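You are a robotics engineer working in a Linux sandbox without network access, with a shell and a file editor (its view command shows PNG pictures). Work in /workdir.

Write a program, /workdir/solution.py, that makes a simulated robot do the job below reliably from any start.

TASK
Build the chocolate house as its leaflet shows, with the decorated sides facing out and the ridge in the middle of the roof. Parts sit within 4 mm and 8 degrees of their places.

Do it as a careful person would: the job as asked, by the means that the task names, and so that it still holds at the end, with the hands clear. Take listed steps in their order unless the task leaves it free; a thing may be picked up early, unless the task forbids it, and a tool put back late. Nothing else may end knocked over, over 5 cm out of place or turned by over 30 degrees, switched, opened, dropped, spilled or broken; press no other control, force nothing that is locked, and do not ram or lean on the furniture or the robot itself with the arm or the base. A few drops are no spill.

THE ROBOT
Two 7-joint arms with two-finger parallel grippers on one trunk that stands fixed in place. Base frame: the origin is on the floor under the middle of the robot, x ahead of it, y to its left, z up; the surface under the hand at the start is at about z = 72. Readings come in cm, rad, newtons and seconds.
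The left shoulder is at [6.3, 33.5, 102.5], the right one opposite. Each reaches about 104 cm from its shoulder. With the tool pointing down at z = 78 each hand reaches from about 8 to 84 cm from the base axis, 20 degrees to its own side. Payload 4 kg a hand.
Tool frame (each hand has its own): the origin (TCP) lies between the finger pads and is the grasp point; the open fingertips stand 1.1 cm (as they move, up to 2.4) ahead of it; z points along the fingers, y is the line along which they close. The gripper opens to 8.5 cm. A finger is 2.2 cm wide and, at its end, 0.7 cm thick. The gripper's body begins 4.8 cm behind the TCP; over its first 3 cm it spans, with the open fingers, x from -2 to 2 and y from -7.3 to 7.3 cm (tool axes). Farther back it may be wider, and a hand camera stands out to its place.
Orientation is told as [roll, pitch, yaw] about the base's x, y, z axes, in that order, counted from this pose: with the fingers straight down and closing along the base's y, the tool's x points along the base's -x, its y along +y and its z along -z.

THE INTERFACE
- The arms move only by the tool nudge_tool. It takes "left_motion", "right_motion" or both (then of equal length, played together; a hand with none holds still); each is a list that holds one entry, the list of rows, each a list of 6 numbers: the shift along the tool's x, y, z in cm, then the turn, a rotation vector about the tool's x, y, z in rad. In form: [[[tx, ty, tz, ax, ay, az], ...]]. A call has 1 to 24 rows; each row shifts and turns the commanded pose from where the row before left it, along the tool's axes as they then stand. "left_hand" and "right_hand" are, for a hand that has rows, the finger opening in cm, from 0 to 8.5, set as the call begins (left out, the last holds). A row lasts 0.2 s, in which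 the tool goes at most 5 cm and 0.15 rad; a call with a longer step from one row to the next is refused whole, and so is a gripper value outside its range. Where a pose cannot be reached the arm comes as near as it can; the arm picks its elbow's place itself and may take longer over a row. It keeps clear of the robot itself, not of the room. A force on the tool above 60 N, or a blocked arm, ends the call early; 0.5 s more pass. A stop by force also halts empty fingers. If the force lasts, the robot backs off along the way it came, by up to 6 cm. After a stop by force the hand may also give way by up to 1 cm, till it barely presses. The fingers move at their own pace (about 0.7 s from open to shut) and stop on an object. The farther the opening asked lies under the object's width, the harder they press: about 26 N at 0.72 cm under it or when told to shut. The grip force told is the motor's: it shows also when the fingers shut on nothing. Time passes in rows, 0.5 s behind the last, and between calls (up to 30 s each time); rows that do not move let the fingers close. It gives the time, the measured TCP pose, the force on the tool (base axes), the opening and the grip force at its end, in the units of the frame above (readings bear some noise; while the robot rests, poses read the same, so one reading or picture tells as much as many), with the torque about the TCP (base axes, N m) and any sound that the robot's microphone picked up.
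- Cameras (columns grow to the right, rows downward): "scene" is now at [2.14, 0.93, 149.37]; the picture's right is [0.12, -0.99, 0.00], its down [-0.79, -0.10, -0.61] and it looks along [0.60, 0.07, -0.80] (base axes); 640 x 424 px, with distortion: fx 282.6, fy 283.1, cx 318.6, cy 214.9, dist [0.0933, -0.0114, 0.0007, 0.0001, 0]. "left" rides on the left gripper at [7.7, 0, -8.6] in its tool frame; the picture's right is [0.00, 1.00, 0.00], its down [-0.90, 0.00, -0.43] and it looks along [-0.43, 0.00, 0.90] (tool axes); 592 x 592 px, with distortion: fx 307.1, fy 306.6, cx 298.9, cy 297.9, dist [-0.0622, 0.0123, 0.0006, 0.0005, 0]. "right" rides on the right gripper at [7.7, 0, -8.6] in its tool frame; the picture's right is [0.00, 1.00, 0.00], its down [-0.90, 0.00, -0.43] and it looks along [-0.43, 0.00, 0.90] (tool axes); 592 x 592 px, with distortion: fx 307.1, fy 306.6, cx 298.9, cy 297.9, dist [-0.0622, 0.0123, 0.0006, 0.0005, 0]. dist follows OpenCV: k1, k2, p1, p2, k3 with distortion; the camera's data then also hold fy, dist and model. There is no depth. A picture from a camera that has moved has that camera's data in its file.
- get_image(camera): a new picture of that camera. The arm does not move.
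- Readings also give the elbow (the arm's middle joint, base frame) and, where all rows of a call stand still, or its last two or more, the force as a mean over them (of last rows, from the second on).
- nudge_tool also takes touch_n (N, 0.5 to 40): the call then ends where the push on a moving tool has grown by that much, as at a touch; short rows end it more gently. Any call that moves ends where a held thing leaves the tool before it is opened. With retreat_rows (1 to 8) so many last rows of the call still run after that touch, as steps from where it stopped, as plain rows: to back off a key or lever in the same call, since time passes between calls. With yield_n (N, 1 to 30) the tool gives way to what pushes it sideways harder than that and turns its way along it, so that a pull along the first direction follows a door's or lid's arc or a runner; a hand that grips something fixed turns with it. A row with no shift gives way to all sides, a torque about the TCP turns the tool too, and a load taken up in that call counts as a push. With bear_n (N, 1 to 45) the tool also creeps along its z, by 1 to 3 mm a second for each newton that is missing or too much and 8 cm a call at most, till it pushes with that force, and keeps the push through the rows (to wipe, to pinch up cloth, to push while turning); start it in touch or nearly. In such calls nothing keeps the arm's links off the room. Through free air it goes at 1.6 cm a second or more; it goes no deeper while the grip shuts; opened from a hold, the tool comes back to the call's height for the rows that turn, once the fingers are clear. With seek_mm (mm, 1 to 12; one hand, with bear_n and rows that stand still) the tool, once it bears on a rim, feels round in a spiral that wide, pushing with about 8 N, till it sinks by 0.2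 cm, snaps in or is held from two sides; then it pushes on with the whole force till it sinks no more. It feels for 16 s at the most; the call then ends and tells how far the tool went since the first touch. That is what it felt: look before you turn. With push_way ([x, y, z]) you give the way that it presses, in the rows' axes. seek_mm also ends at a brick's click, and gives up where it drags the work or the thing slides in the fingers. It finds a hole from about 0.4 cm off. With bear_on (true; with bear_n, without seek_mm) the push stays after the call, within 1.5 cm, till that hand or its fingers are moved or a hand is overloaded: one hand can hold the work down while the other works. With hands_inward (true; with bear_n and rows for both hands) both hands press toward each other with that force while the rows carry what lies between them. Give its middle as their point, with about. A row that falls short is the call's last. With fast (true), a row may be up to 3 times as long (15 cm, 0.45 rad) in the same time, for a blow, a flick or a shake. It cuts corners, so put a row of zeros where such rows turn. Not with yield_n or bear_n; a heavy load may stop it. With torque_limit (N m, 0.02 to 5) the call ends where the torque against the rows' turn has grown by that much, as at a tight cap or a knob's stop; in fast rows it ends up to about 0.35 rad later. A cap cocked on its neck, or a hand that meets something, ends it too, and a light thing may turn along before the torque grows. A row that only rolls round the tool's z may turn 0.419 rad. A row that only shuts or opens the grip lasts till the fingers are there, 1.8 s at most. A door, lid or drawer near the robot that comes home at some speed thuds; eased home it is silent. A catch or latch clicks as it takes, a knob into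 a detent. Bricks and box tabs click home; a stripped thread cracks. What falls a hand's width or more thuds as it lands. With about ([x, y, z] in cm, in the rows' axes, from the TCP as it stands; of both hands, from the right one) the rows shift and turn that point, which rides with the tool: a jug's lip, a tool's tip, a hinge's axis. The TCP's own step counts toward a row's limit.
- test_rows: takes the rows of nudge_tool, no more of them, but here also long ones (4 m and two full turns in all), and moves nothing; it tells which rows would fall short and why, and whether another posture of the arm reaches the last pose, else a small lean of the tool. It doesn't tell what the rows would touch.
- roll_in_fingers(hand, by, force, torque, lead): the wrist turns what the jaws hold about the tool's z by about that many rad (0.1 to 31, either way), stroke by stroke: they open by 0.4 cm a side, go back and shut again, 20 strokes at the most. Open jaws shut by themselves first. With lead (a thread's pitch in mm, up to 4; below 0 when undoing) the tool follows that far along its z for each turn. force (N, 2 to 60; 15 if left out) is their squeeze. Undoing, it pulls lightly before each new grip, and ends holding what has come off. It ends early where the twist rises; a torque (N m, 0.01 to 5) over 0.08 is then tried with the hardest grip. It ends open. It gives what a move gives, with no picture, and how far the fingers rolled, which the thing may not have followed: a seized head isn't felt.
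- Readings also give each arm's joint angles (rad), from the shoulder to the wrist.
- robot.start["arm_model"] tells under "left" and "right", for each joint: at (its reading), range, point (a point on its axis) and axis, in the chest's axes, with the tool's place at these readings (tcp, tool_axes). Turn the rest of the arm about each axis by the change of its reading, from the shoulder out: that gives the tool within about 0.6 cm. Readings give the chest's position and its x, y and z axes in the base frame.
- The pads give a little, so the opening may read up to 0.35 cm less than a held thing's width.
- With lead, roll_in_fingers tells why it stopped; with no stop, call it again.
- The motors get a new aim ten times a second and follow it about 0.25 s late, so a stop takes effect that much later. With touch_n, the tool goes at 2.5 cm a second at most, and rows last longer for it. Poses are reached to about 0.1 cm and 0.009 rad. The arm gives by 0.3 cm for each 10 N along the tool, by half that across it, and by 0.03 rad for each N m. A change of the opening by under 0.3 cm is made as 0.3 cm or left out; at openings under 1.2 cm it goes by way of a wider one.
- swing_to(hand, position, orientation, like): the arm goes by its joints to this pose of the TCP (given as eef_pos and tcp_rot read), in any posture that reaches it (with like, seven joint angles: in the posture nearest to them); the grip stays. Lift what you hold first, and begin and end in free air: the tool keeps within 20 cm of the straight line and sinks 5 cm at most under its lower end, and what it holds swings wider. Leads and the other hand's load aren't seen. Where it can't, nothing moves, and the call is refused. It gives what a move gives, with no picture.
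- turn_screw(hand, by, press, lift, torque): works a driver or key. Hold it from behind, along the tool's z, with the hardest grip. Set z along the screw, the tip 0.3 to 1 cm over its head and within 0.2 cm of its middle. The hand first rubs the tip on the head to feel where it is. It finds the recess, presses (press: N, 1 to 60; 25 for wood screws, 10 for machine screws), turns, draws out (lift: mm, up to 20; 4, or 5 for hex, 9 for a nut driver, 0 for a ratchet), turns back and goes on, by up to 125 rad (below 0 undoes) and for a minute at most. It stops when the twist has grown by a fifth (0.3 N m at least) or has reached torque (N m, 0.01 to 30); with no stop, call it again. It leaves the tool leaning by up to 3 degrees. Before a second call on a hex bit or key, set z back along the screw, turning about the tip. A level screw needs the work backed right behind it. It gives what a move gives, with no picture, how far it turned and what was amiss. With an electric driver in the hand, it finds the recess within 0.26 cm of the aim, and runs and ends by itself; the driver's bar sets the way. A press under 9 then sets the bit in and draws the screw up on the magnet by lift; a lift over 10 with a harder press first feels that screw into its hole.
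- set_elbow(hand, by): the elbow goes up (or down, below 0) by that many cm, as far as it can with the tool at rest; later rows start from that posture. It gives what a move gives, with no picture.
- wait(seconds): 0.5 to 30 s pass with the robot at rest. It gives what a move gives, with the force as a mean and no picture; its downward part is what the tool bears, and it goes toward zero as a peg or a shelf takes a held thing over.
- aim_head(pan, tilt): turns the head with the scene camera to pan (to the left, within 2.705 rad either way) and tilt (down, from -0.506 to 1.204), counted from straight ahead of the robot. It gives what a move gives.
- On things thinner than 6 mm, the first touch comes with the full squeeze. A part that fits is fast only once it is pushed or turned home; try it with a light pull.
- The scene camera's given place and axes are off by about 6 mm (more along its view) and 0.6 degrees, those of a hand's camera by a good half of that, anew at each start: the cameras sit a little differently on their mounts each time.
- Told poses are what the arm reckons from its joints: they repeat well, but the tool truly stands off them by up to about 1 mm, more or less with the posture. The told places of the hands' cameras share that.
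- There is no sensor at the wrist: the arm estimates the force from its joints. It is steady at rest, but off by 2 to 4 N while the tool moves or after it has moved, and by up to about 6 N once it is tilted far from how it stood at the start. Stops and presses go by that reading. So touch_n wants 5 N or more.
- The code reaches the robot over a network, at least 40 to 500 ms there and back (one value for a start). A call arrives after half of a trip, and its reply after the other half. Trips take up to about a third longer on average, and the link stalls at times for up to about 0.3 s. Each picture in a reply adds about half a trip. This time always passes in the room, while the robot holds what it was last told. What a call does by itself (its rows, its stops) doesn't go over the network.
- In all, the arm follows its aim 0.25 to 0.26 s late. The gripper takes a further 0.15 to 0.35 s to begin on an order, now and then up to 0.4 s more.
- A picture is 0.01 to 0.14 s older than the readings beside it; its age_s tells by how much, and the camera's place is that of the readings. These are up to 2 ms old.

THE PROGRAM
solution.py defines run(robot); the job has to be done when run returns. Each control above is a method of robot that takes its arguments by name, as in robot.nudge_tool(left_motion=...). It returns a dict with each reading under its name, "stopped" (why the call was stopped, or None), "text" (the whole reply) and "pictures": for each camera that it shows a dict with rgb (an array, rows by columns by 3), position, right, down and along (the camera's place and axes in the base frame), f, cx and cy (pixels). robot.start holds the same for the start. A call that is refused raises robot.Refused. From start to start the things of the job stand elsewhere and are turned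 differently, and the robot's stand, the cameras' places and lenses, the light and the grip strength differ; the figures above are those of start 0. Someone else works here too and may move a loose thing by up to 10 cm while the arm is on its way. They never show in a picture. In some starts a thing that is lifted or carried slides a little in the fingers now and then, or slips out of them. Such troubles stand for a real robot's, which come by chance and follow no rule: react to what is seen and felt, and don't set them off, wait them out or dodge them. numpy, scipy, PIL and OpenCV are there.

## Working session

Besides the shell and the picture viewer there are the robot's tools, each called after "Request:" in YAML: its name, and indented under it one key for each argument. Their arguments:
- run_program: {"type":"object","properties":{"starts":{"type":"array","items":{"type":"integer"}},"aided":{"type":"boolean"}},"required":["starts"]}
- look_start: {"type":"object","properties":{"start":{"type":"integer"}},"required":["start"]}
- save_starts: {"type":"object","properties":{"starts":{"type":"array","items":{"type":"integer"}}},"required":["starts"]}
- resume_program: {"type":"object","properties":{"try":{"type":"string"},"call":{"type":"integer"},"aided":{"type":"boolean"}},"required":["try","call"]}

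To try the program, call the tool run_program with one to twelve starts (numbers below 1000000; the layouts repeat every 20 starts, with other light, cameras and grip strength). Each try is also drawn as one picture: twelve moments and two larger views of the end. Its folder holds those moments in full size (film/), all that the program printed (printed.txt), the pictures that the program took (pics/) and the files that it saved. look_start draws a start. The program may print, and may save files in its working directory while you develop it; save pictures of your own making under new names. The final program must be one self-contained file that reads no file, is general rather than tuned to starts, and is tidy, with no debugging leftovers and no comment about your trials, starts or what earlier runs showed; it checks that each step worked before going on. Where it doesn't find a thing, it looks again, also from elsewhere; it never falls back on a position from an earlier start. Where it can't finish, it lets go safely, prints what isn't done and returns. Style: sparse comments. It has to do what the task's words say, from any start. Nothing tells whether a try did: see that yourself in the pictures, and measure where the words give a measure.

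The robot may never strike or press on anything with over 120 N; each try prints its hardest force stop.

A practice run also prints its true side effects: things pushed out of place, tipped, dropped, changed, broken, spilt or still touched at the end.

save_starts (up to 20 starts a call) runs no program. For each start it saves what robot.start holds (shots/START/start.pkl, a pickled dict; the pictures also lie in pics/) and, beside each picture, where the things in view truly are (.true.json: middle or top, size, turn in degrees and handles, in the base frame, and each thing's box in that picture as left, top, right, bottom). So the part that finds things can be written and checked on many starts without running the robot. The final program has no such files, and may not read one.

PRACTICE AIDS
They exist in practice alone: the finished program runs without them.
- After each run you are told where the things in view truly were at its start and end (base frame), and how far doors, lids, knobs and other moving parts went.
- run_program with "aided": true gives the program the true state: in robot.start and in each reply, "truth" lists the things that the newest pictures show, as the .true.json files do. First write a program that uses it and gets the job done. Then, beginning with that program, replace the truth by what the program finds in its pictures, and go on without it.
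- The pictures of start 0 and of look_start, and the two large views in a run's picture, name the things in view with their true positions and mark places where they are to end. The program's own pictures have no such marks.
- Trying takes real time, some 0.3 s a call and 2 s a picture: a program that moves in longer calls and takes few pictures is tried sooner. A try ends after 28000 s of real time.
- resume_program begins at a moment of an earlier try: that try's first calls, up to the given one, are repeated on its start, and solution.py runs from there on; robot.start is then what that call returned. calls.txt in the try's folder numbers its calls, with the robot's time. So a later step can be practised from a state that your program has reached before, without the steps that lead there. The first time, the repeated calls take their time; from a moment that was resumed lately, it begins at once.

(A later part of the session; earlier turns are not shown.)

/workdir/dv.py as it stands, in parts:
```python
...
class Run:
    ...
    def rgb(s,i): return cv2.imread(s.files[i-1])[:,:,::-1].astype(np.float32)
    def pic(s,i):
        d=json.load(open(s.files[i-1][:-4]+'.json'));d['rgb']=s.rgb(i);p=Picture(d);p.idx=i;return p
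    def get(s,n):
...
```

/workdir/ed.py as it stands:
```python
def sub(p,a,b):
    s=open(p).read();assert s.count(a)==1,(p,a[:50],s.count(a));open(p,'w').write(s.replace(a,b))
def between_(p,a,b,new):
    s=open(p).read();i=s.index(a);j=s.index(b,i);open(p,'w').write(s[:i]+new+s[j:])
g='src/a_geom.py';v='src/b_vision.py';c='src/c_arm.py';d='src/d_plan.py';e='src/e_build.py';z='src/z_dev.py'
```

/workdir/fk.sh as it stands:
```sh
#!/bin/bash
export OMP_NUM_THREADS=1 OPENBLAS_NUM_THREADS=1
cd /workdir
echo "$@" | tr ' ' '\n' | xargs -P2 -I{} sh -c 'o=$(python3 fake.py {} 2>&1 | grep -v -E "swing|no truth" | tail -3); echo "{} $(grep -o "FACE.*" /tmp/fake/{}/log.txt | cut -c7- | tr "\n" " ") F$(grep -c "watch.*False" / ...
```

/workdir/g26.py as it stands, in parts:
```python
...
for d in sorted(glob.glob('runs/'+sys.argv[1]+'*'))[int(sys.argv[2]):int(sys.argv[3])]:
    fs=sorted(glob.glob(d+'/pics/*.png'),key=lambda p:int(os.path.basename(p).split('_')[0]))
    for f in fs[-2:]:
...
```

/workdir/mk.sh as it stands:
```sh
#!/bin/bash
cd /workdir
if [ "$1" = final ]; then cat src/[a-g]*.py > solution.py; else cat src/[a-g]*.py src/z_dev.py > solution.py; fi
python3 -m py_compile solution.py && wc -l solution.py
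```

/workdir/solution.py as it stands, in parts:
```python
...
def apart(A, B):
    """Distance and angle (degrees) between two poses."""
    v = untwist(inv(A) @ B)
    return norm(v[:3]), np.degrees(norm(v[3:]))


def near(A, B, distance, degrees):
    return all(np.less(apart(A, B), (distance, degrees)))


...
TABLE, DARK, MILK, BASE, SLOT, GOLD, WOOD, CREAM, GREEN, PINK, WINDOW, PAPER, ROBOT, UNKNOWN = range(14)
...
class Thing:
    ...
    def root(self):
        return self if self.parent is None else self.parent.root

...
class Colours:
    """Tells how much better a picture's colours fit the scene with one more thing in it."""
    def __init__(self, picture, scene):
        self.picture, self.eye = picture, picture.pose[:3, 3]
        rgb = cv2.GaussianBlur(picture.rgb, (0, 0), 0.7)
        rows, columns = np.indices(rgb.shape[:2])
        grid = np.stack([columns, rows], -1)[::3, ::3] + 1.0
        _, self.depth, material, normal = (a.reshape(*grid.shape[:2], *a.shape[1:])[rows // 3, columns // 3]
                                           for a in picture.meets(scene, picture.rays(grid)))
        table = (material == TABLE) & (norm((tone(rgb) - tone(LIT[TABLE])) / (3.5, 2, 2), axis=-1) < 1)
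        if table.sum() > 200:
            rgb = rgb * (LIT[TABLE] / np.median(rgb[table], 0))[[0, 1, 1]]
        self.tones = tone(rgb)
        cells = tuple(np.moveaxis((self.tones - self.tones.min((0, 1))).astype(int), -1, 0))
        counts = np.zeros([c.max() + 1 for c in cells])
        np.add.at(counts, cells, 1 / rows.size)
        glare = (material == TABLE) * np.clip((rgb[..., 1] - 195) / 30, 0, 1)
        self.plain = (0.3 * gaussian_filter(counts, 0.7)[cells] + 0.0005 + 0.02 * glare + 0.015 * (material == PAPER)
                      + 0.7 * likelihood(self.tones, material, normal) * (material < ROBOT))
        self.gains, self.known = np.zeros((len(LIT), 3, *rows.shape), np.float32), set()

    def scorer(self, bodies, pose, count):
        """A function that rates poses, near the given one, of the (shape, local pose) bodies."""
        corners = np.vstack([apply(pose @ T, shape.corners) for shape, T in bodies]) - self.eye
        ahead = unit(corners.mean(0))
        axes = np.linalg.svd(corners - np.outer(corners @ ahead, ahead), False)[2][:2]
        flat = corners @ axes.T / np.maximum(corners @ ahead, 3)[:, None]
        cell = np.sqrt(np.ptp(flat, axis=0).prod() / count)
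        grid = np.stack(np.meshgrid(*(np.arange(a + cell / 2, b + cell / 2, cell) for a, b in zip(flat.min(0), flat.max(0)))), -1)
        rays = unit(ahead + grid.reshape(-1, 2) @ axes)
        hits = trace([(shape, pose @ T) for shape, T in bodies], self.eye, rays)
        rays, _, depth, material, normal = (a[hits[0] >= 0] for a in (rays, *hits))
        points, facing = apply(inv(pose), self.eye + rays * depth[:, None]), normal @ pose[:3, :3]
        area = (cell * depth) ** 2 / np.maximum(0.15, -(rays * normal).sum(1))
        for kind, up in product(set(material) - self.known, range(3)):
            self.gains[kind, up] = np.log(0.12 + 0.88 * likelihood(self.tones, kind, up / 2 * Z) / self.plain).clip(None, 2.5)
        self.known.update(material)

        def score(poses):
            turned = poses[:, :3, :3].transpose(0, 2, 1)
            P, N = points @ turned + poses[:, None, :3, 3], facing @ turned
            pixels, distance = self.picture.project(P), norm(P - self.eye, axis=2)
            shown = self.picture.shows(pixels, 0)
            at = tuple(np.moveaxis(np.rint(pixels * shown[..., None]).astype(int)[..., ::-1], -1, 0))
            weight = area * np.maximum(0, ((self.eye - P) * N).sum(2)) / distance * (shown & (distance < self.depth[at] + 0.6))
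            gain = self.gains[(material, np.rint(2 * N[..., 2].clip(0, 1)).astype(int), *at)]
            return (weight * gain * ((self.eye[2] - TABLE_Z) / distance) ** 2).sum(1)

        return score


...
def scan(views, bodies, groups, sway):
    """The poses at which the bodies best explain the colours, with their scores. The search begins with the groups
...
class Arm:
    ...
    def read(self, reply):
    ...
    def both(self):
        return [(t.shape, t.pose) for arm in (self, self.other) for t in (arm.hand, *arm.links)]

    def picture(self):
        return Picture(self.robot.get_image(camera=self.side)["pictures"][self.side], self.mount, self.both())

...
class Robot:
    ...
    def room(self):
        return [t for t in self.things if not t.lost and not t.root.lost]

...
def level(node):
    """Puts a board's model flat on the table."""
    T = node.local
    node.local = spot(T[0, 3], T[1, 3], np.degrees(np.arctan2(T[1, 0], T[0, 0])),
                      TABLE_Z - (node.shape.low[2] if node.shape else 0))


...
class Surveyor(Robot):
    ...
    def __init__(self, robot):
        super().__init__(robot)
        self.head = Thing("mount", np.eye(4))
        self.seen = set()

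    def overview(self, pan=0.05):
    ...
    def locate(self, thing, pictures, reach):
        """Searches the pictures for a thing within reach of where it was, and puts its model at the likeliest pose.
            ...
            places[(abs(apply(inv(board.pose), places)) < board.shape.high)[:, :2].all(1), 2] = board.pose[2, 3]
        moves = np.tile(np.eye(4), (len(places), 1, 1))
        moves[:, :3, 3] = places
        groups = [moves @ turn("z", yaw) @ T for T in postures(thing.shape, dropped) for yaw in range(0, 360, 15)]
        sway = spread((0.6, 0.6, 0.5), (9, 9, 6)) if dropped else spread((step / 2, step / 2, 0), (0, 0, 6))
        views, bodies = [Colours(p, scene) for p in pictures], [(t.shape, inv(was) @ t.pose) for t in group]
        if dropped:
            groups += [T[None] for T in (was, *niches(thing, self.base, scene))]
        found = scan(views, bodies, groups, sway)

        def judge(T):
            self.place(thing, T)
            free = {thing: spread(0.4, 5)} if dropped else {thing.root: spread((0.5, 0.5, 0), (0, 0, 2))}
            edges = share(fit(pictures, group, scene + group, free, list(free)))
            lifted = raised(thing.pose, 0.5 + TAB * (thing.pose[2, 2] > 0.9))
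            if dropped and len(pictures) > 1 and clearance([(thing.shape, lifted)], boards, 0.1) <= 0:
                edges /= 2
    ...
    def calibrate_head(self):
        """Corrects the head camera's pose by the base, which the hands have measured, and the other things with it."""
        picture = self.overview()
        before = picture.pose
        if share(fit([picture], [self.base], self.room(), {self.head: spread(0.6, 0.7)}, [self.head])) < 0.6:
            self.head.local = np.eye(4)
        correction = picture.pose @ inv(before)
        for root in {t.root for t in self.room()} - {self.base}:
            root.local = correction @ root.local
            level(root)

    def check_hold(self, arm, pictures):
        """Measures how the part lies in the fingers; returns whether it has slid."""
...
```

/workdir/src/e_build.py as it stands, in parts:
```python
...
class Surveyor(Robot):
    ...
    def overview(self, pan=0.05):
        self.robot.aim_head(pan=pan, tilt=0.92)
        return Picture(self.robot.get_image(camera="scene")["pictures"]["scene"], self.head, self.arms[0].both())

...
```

View /workdir/v/a.png

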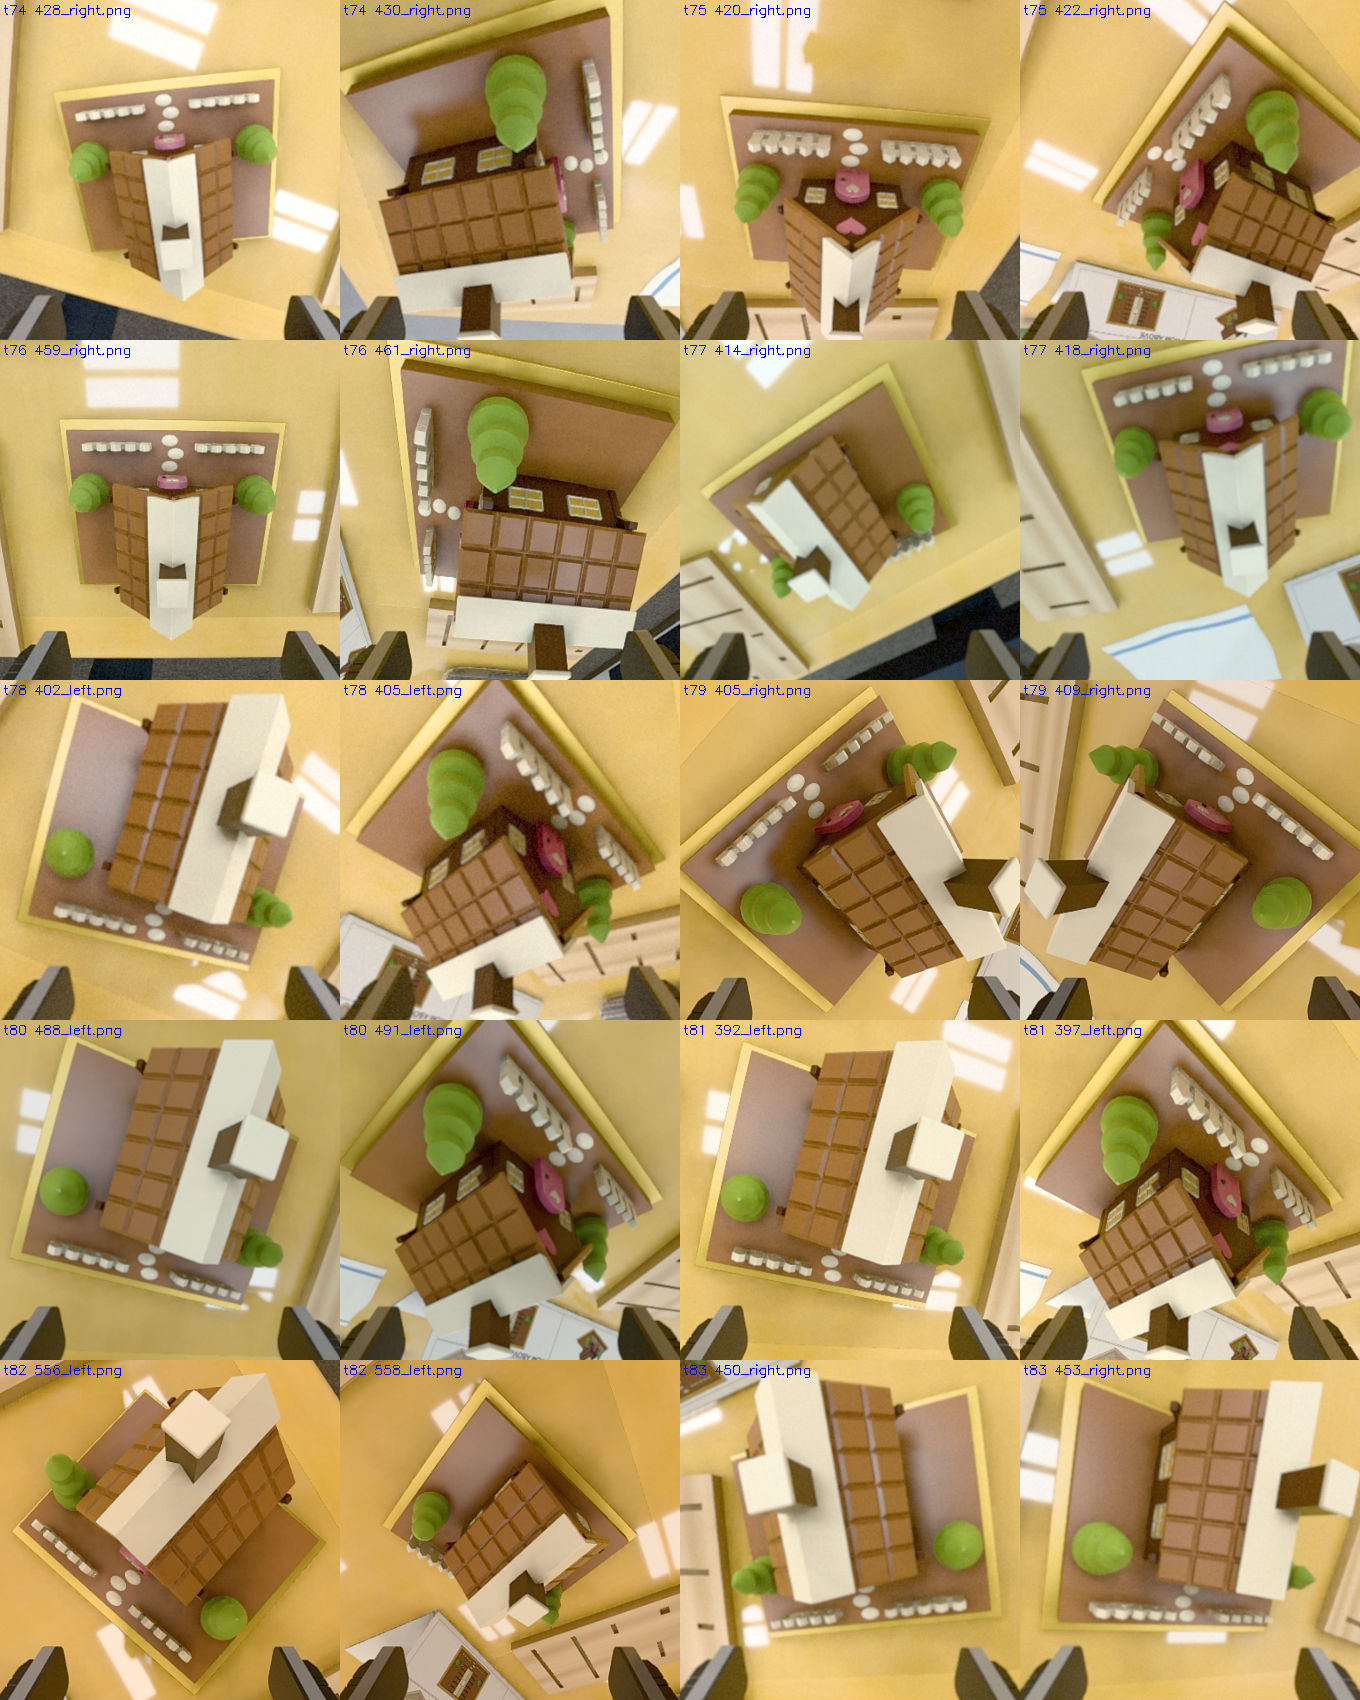

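```bash
cd /workdir && sed -n '150,160p' runs/019_start82/calls.txt | tr '\n' ';'; echo; ls runs/019_start82/pics | grep png | sort -n | tr '\n' ' ' | cut -c1-2600; echo; grep -c get_image runs/019_start82/calls.txt; cat > g28.py <<'E'
# pictures of a run between two calls
import sys,glob,os,cv2,numpy as np
ims=[]
for a in sys.argv[2:]:
    r,lo,hi=a.split(':');d='runs/'+r
    fs=[f for f in sorted(glob.glob(d+'/pics/*.png'),key=lambda p:int(os.path.basename(p).split('_')[0])) if not os.path.basename(f).startswith('000')]
    calls=[int(l.split()[0]) for l in open(d+'/calls.txt') if 'get_image' in l]
    for c,f in zip(calls,fs):
        if int(lo)<=c<=int(hi):
            im=cv2.imread(f);h,w=im.shape[:2];n=int(sys.argv[1])
            im=cv2.resize(im[60:480,86:506] if h==w else im[90:350,190:450],(n,n),interpolation=cv2.INTER_AREA)
            im=((im/255.)**.6*255).astype(np.uint8);cv2.putText(im,'%s c%d'%(r[-2:],c),(3,14),0,.5,(255,0,0),1);ims.append(im)
ims+=[ims[0]*0]*(-len(ims)%7)
cv2.imwrite('v/a.png',np.vstack([np.hstack(ims[i:i+7]) for i in range(0,len(ims),7)]))
E
python3 g28.py 210 019_start82:148:250
```

```text
150 338.3 s nudge_tool;151 339.7 s nudge_tool;152 342.2 s nudge_tool;153 344.0 s wait;154 345.2 s nudge_tool;155 349.9 s nudge_tool;156 351.0 s nudge_tool;157 355.5 s nudge_tool;158 356.7 s aim_head;159 357.0 s get_image;160 370.4 s nudge_tool;
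000_left.png 000_right.png 000_scene.png 012_scene.png 014_scene.png 016_scene.png 018_scene.png 020_scene.png 023_left.png 027_left.png 030_left.png 035_right.png 038_right.png 040_right.png 046_scene.png 051_right.png 055_right.png 066_right.png 067_left.png 069_right.png 070_left.png 074_right.png 075_left.png 078_right.png 079_left.png 087_right.png 091_right.png 097_right.png 098_left.png 100_right.png 101_left.png 104_right.png 105_left.png 109_right.png 110_left.png 115_right.png 118_right.png 125_right.png 126_left.png 129_right.png 130_left.png 133_right.png 134_left.png 137_right.png 138_left.png 143_right.png 147_right.png 153_right.png 154_left.png 157_right.png 158_left.png 161_right.png 162_left.png 165_right.png 166_left.png 173_left.png 177_left.png 191_scene.png 193_left.png 196_left.png 198_left.png 208_right.png 211_right.png 220_scene.png 222_scene.png 224_right.png 226_right.png 233_right.png 237_right.png 240_right.png 249_right.png 250_left.png 252_right.png 253_left.png 256_right.png 257_left.png 260_right.png 261_left.png 270_right.png 273_right.png 279_right.png 280_left.png 284_right.png 285_left.png 288_right.png 289_left.png 292_right.png 293_left.png 297_left.png 301_left.png 309_left.png 310_right.png 312_left.png 313_right.png 317_left.png 318_right.png 321_left.png 322_right.png 328_left.png 331_left.png 337_left.png 338_right.png 340_left.png 341_right.png 344_left.png 345_right.png 348_left.png 349_right.png 356_right.png 359_right.png 366_right.png 367_left.png 369_right.png 370_left.png 373_right.png 374_left.png 378_right.png 379_left.png 384_left.png 387_left.png 393_left.png 394_right.png 397_left.png 398_right.png 401_left.png 402_right.png 405_left.png 406_right.png 410_left.png 413_left.png 422_left.png 423_right.png 425_left.png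 426_right.png 429_left.png 430_right.png 433_left.png 434_right.png 438_left.png 441_left.png 447_left.png 448_right.png 450_left.png 451_right.png 454_left.png 455_right.png 458_left.png 459_right.png 467_left.png 470_left.png 481_scene.png 483_left.png 485_left.png 489_left.png 492_left.png 495_left.png 503_left.png 504_right.png 506_left.png 507_right.png 510_left.png 511_right.png 514_left.png 515_right.png 522_scene.png 527_right.png 530_right.png 536_right.png 537_left.png 539_right.png 540_left.png 543_right.png 544_left.png 547_right.png 548_left.png 556_left.png 558_left.png 

174
```

View /workdir/v/a.png

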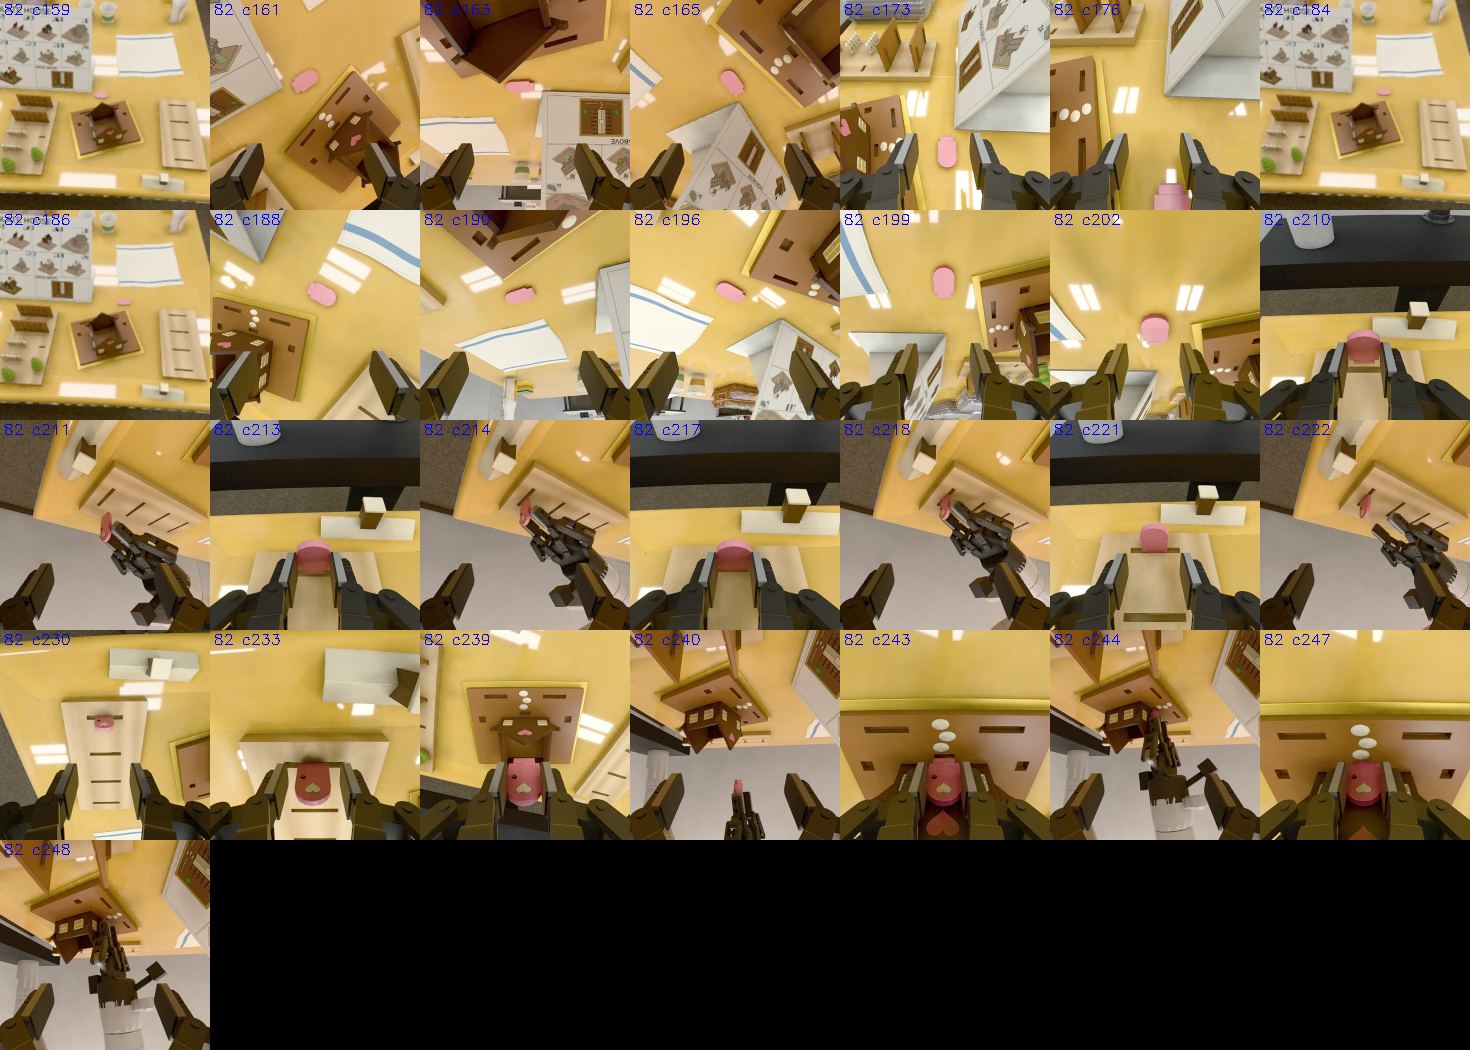

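```bash
cd /workdir && python3 g28.py 200 019_start74:16:16 019_start74:228:237 019_start76:346:362 019_start80:178:215 019_start82:430:440 019_start77:248:256 019_start77:280:286
```

```text
(no output)
```

View /workdir/v/a.png

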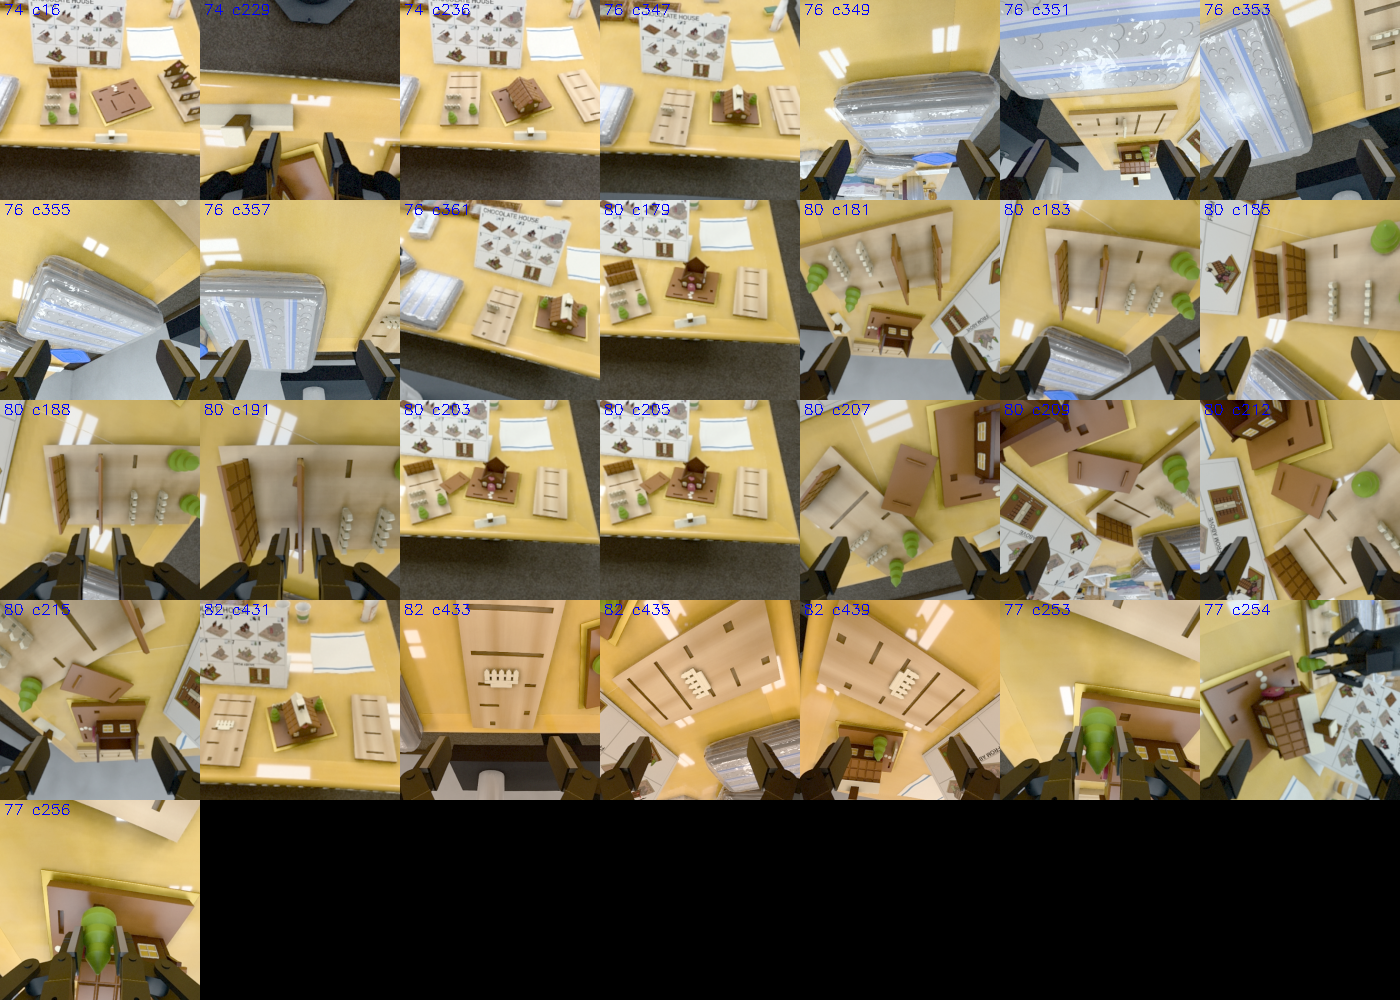

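```bash
cd /workdir && for r in runs/01[57]*; do grep -E "LOCATE" $r/log.txt | grep -E " (fence|door|tree|gable|wall|roof slab|ridge) [01]" | python3 -c "
import sys,re
o=[]
for l in sys.stdin:
    m=re.search(r'LOCATE#(\d+) \S+ (.*?) ([01]\.\d\d) \[(.*?)\]',l);t=re.search(r'TRUE off \[(.*?)\]',l)
    d=sum(float(x)**2 for x in t.group(1).split())**.5 if t else 99
    if d>4 and float(m.group(3))>0.3:o.append('#%s %s %s y%.0f'%(m.group(1),m.group(2)[:2],m.group(3),float(m.group(4).split()[1])))
if o:print('$r'[-2:],'; '.join(o))"; done
```

```text
48 #169 wa 0.38 y-26
49 #283 ga 0.59 y8; #295 ga 0.44 y8
53 #386 ro 0.70 y4; #398 ro 0.69 y2; #1095 fe 0.91 y-2
55 #682 ri 0.65 y-6; #692 ri 0.31 y-3; #729 ri 0.65 y40; #741 ri 0.42 y44; #750 ri 0.49 y44; #762 ri 0.53 y48; #774 ri 0.41 y52; #786 ri 0.44 y52
56 #761 tr 0.70 y-11; #770 tr 0.59 y-13
57 #100 wa 0.59 y-26; #879 fe 0.65 y44; #891 fe 0.46 y44; #903 fe 0.41 y49; #915 fe 0.40 y48; #927 fe 0.53 y47; #939 fe 0.53 y48; #950 fe 0.63 y44; #962 fe 0.62 y43; #974 fe 0.46 y45; #986 fe 0.45 y45; #998 fe 0.49 y45; #1010 fe 0.41 y46
59 #500 do 0.73 y-10
60 #193 ga 0.50 y9; #262 ga 0.32 y-25; #278 ga 0.65 y-38; #293 ga 0.46 y-23; #1777 fe 0.55 y3; #1789 fe 0.46 y-2
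61 #449 ro 0.52 y-5; #981 fe 0.53 y51
63 #194 wa 0.87 y15; #232 wa 0.72 y14
```

```bash
cd /workdir && cp solution.py final_v5.py && cat > e1.py <<'E'
from ed import *
sub(v,'''        table = (material == TABLE) & (norm(''','''        self.bare = material == TABLE
        table = self.bare & (norm(''')
sub(v,"glare = (material == TABLE) * np.clip","glare = self.bare * np.clip")
sub(v,'''    def scorer(self, bodies, pose, count):''','''    def discount(self, earlier):
        """Explains away the clutter that an earlier view from the same place shows alike."""
        if near(self.picture.told, earlier.picture.told, 0.3, 0.3):
            self.plain += 0.1 * (earlier.bare & (norm(self.tones - earlier.tones, axis=-1) < 1))

    def scorer(self, bodies, pose, count):''')
sub(e,'''        self.seen = set()
''','''        self.seen, self.outset = set(), None
''')
sub(e,'''        found = scan(views, bodies, groups, sway)''','''        if dropped and self.outset:
            views[0].discount(self.outset)
        found = scan(views, bodies, groups, sway)''')
sub(e,'''            root.local = correction @ root.local
            level(root)
''','''            root.local = correction @ root.local
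            level(root)
        self.outset = Colours(picture, self.room())
''')
E
python3 e1.py; cat > b6.py <<'E'
from dv import *
import sys,re
for d in sys.argv[1:]:
    name=os.path.basename(d);log=open(d+'/log.txt').read().split('\n')
    todo=[]
    for i,l in enumerate(log):
        m=re.search(r'LOCATE#(\d+) \S+ (.*?) ([01]\.\d\d) \[(.*?)\]',l)
        if m and any('MOUNT right' in x for x in log[:i]):
            f=next((re.search(r'FOUND .*?\[(.*?)\]',x) for x in log[i:] if 'FOUND '+m.group(2) in x),None)
            todo.append((int(m.group(1)),float(m.group(3)),np.array(m.group(4).split(),float),f and np.array(f.group(1).split(),float)))
    if not todo: continue
    r=Run(name);n0=min(n for n,(t,_) in r.snaps.items() if t=='choose');b0=r.get(n0)['b']
    call=r.get(n0)['call'];calls=[int(l.split()[0]) for l in open(d+'/calls.txt') if 'get_image' in l]
    i0=max(i for i,(c,f) in enumerate(zip(calls,r.files)) if c<=call and 'scene' in f)+1
    p0=r.pic(i0);p0.mount=b0.head;p0.bodies=b0.arms[0].both();out=Colours(p0,b0.room())
    for n,e0,old,true in todo:
        k=r.get(n);p=k['pictures'][0]
        if p.rgb.shape[0]==592 or k['reach']!=22: continue
        b=k['b'];b.outset=out;was=k['thing'].middle;e=b.locate(k['thing'],k['pictures'],22)
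        true=was if true is None else true
        same=(norm(Colours(p,b.room()).tones-out.tones,axis=-1)<1)[out.bare].mean()
        print(name[-2:],n,k['thing'].name,'old %.2f %.1f new %.2f %.1f'%(e0,norm((old-true)[:2]),e,norm((k['thing'].middle-true)[:2])),'cam %.2f %.2f same %.2f'%(*apart(p.told,p0.told),same),flush=True)
E
export OMP_NUM_THREADS=1 OPENBLAS_NUM_THREADS=1; ls -d runs/017* runs/018* runs/015* | xargs -P2 -n1 python3 b6.py > b6.txt 2>&1; cat b6.txt
```

```text
47 274 gable old 0.96 1.4 new 0.96 1.6 cam 0.00 0.00 same 0.99
46 288 gable old 0.78 0.8 new 0.81 1.1 cam 0.00 0.00 same 0.98
47 807 tree old 0.89 0.6 new 0.90 0.6 cam 0.00 0.00 same 0.99
46 414 door old 0.89 0.3 new 0.89 0.3 cam 0.00 0.00 same 0.98
48 157 wall old 0.93 0.2 new 0.93 0.8 cam 0.00 0.00 same 0.99
46 479 door old 0.87 0.2 new 0.87 0.2 cam 0.00 0.00 same 0.98
48 650 ridge old 0.87 1.2 new 0.93 0.3 cam 0.00 0.00 same 0.99
46 796 ridge old 0.96 0.5 new 0.96 0.2 cam 0.00 0.00 same 0.98
48 980 fence old 0.81 2.0 new 0.81 2.0 cam 0.00 0.00 same 0.99
46 1130 fence old 0.70 11.7 new 0.68 11.6 cam 0.00 0.00 same 0.99
49 283 gable old 0.59 16.4 new 0.65 15.3 cam 0.00 0.00 same 0.99
50 205 gable old 0.82 0.8 new 0.82 1.3 cam 0.00 0.00 same 0.97
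49 413 gable old 0.93 0.3 new 0.93 0.4 cam 0.00 0.00 same 1.00
50 270 ridge old 0.94 0.3 new 0.94 0.3 cam 0.01 0.00 same 0.81
50 476 gable old 0.95 1.1 new 0.93 1.0 cam 0.00 0.00 same 0.97
51 286 gable old 0.90 0.1 new 0.90 0.1 cam 0.00 0.00 same 0.99
50 824 ridge old 0.85 0.9 new 0.87 1.6 cam 0.00 0.00 same 0.97
51 707 tree old 0.75 1.5 new 0.56 1.9 cam 0.00 0.00 same 0.99
51 970 tree old 0.78 0.4 new 0.78 0.4 cam 0.00 0.00 same 0.99
52 321 door old 0.93 0.4 new 0.93 0.4 cam 0.00 0.00 same 0.99
51 1400 tree old 0.80 0.2 new 0.80 0.2 cam 0.00 0.00 same 0.99
52 682 tree old 0.82 0.4 new 0.82 0.4 cam 0.00 0.00 same 0.99
52 916 fence old 0.78 0.4 new 0.78 0.4 cam 0.00 0.00 same 0.99
53 386 roof slab old 0.70 9.7 new 0.70 9.7 cam 0.00 0.00 same 0.99
53 691 tree old 0.82 1.3 new 0.80 0.4 cam 0.00 0.00 same 0.99
54 88 wall old 0.96 0.7 new 0.96 0.7 cam 0.00 0.00 same 0.98
53 810 tree old 0.59 1.7 new 0.62 1.2 cam 0.03 0.19 same 0.90
54 574 roof slab old 0.62 2.7 new 0.81 0.3 cam 0.00 0.00 same 0.98
53 1054 fence old 0.92 1.0 new 0.94 0.3 cam 0.03 0.19 same 0.90
54 930 fence old 0.86 0.4 new 0.86 0.5 cam 0.00 0.00 same 0.98
53 1095 fence old 0.91 1.9 new 0.93 0.5 cam 0.03 0.19 same 0.90
55 92 wall old 0.94 0.2 new 0.94 0.1 cam 0.00 0.00 same 0.99
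56 290 gable old 0.71 3.7 new 0.89 0.9 cam 0.00 0.00 same 0.98
55 196 wall old 0.85 0.2 new 0.83 0.4 cam 0.00 0.00 same 0.99
56 656 ridge old 0.94 0.2 new 0.93 0.0 cam 0.00 0.00 same 0.98
55 682 ridge old 0.65 3.7 new 0.56 7.8 cam 0.00 0.00 same 0.99
56 761 tree old 0.70 24.8 new 0.61 24.5 cam 0.00 0.00 same 0.72
57 91 wall old 0.00 0.2 new 0.93 0.6 cam 0.00 0.00 same 1.00
58 372 roof slab old 0.95 0.5 new 0.95 0.5 cam 0.00 0.00 same 0.99
57 607 ridge old 0.96 0.0 new 0.96 0.0 cam 0.00 0.00 same 0.99
58 605 tree old 0.68 0.8 new 0.68 0.8 cam 0.00 0.00 same 0.99
57 879 fence old 0.65 19.3 new 0.84 0.4 cam 0.00 0.00 same 0.99
58 885 fence old 0.90 0.5 new 0.89 0.7 cam 0.00 0.00 same 0.99
59 216 gable old 0.92 0.7 new 0.69 2.5 cam 0.00 0.00 same 0.99
60 183 gable old 0.89 1.5 new 0.75 5.0 cam 0.00 0.00 same 0.99
59 488 door old 0.91 0.4 new 0.91 0.4 cam 0.00 0.00 same 0.99
60 235 gable old 0.95 0.1 new 0.85 3.6 cam 0.00 0.00 same 0.99
59 660 roof slab old 0.96 0.3 new 0.96 0.3 cam 0.00 0.00 same 0.99
60 722 ridge old 0.74 0.7 new 0.81 0.8 cam 0.00 0.04 same 0.99
59 1079 fence old 0.92 0.3 new 0.92 0.3 cam 0.00 0.00 same 0.99
60 882 tree old 0.90 0.8 new 0.88 0.7 cam 0.00 0.04 same 0.99
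61 437 roof slab old 0.78 1.6 new 0.80 2.2 cam 0.00 0.00 same 0.98
60 1777 fence old 0.55 27.4 new 0.85 0.5 cam 0.00 0.04 same 0.98
61 585 roof slab old 0.72 0.5 new 0.70 0.8 cam 0.00 0.00 same 0.97
62 407 door old 0.00 4.2 new 0.00 4.2 cam 0.00 0.00 same 0.94
61 712 ridge old 0.96 0.6 new 0.96 0.6 cam 0.00 0.00 same 0.98
63 90 wall old 0.96 0.2 new 0.96 0.2 cam 0.01 0.00 same 0.95
61 981 fence old 0.53 17.9 new 0.79 0.3 cam 0.00 0.00 same 0.98
63 194 wall old 0.87 15.1 new 0.75 17.9 cam 0.01 0.00 same 0.95
66 419 ridge old 0.96 0.1 new 0.96 0.2 cam 0.00 0.00 same 0.97
69 154 wall old 0.86 8.8 new 0.86 8.8 cam 0.00 0.00 same 0.99
71 331 door old 0.75 0.2 new 0.75 0.2 cam 0.00 0.00 same 0.99
72 118 wall old 0.81 0.6 new 0.81 0.6 cam 0.00 0.00 same 0.99
71 579 ridge old 0.75 3.0 new 0.93 0.1 cam 0.00 0.00 same 0.99
```

```bash
cd /workdir && export OMP_NUM_THREADS=1 OPENBLAS_NUM_THREADS=1; sed -e 's/b.outset=out/b.outset=None/' -e "s/or k\['reach'\]!=22/or k['reach']!=22 or k['thing'].name not in ('gable','wall')/" b6.py > b7.py; ls -d runs/017_start{59,60,56,57,63} runs/015_start{46,49,50} | xargs -P2 -n1 python3 b7.py 2>&1; grep -E "LOCATE#(216|183|193|235) |FOUND gable" runs/017_start{59,60}/log.txt | cut -c15-190
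```

```text
49 283 gable old 0.59 16.4 new 0.65 15.3 cam 0.00 0.00 same 0.99
46 288 gable old 0.78 0.8 new 0.81 1.1 cam 0.00 0.00 same 0.98
49 413 gable old 0.93 0.3 new 0.93 0.4 cam 0.00 0.00 same 1.00
50 205 gable old 0.82 0.8 new 0.82 1.3 cam 0.00 0.00 same 0.97
56 290 gable old 0.71 3.7 new 0.89 0.9 cam 0.00 0.00 same 0.98
50 476 gable old 0.95 1.1 new 0.93 1.0 cam 0.00 0.00 same 0.97
59 216 gable old 0.92 0.7 new 0.69 2.5 cam 0.00 0.00 same 0.99
57 91 wall old 0.00 0.2 new 0.95 0.2 cam 0.00 0.00 same 1.00
60 183 gable old 0.89 1.5 new 0.75 5.0 cam 0.00 0.00 same 0.99
63 90 wall old 0.96 0.2 new 0.96 0.2 cam 0.01 0.00 same 0.95
60 235 gable old 0.95 0.1 new 0.85 3.6 cam 0.00 0.00 same 0.99
63 194 wall old 0.87 15.1 new 0.75 17.9 cam 0.01 0.00 same 0.95
59/log.txt:[110 223s] LOCATE#216 10.6s gable 0.92 [ 62.85 -10.83  73.11] [-0.05  0.1   0.99] TRUE off [-0.65 -0.03  0.81] yaw 94.0/92 tilt 90/87
59/log.txt:[117 257s] FOUND gable [ 63.52 -10.83  72.37] [-0.01  0.    1.  ] [1.   0.08 0.01] TRUE off [ 0.02 -0.03  0.07] yaw 94.0/94 tilt 90/89
60/log.txt:[111 234s] LOCATE#183 8.7s gable 0.89 [ 59.3  -10.14  75.38] [ 0.99 -0.14 -0.01] TRUE off [ 1.4  -0.24 -1.72] yaw 82.0/83 tilt 123/122
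60/log.txt:[115 255s] LOCATE#193 22.6s gable 0.50 [42.74  9.22 80.64] [0.87 0.48 0.11] TRUE off [-15.16  19.12   3.54] yaw 82.0/-67 tilt 123/41
60/log.txt:[125 315s] FOUND gable [57.83 -9.95 77.19] [ 0.99 -0.14  0.02] [-0.11 -0.83 -0.54] TRUE off [-0.07 -0.05  0.09] yaw 82.0/81 tilt 123/123
60/log.txt:[141 370s] LOCATE#235 16.9s gable 0.95 [57.97 -9.86 77.06] [ 0.99 -0.12  0.02] TRUE off [ 0.07  0.04 -0.04] yaw 82.0/81 tilt 123/123
60/log.txt:[163 532s] FOUND gable [57.87 -9.89 77.16] [ 0.99 -0.13  0.  ] [-0.1  -0.83 -0.54] TRUE off [-0.03  0.01  0.06] yaw 82.0/82 tilt 123/123
```

```bash
cd /workdir && ./mk.sh && ./fk.sh 14 16 && ./mk.sh final && rm -rf src_v6 && cp -r src src_v6 && diff final_v5.py solution.py
```

```text
1973 solution.py
14 .86 .77 .63 .50 .79 .96 .62 .73 .78 .24 .21 .39  F1 DEV built 12 calls 364 pics 134 sim 0s real 53s cpu 53s
16 .88 .78 .61 .74 .79 .90 .64 .43 .30 .03 .69 .86  F2 DEV built 12 calls 361 pics 134 sim 0s real 71s cpu 70s
1837 solution.py
665c665,666
<         table = (material == TABLE) & (norm((tone(rgb) - tone(LIT[TABLE])) / (3.5, 2, 2), axis=-1) < 1)
---
>         self.bare = material == TABLE
>         table = self.bare & (norm((tone(rgb) - tone(LIT[TABLE])) / (3.5, 2, 2), axis=-1) < 1)
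672c673
<         glare = (material == TABLE) * np.clip((rgb[..., 1] - 195) / 30, 0, 1)
---
>         glare = self.bare * np.clip((rgb[..., 1] - 195) / 30, 0, 1)
676a678,682
>     def discount(self, earlier):
>         """Explains away the clutter that an earlier view from the same place shows alike."""
>         if near(self.picture.told, earlier.picture.told, 0.3, 0.3):
>             self.plain += 0.1 * (earlier.bare & (norm(self.tones - earlier.tones, axis=-1) < 1))
> 
1341c1347
<         self.seen = set()
---
>         self.seen, self.outset = set(), None
1366a1373,1374
>         if dropped and self.outset:
>             views[0].discount(self.outset)
1519a1528
>         self.outset = Colours(picture, self.room())
```

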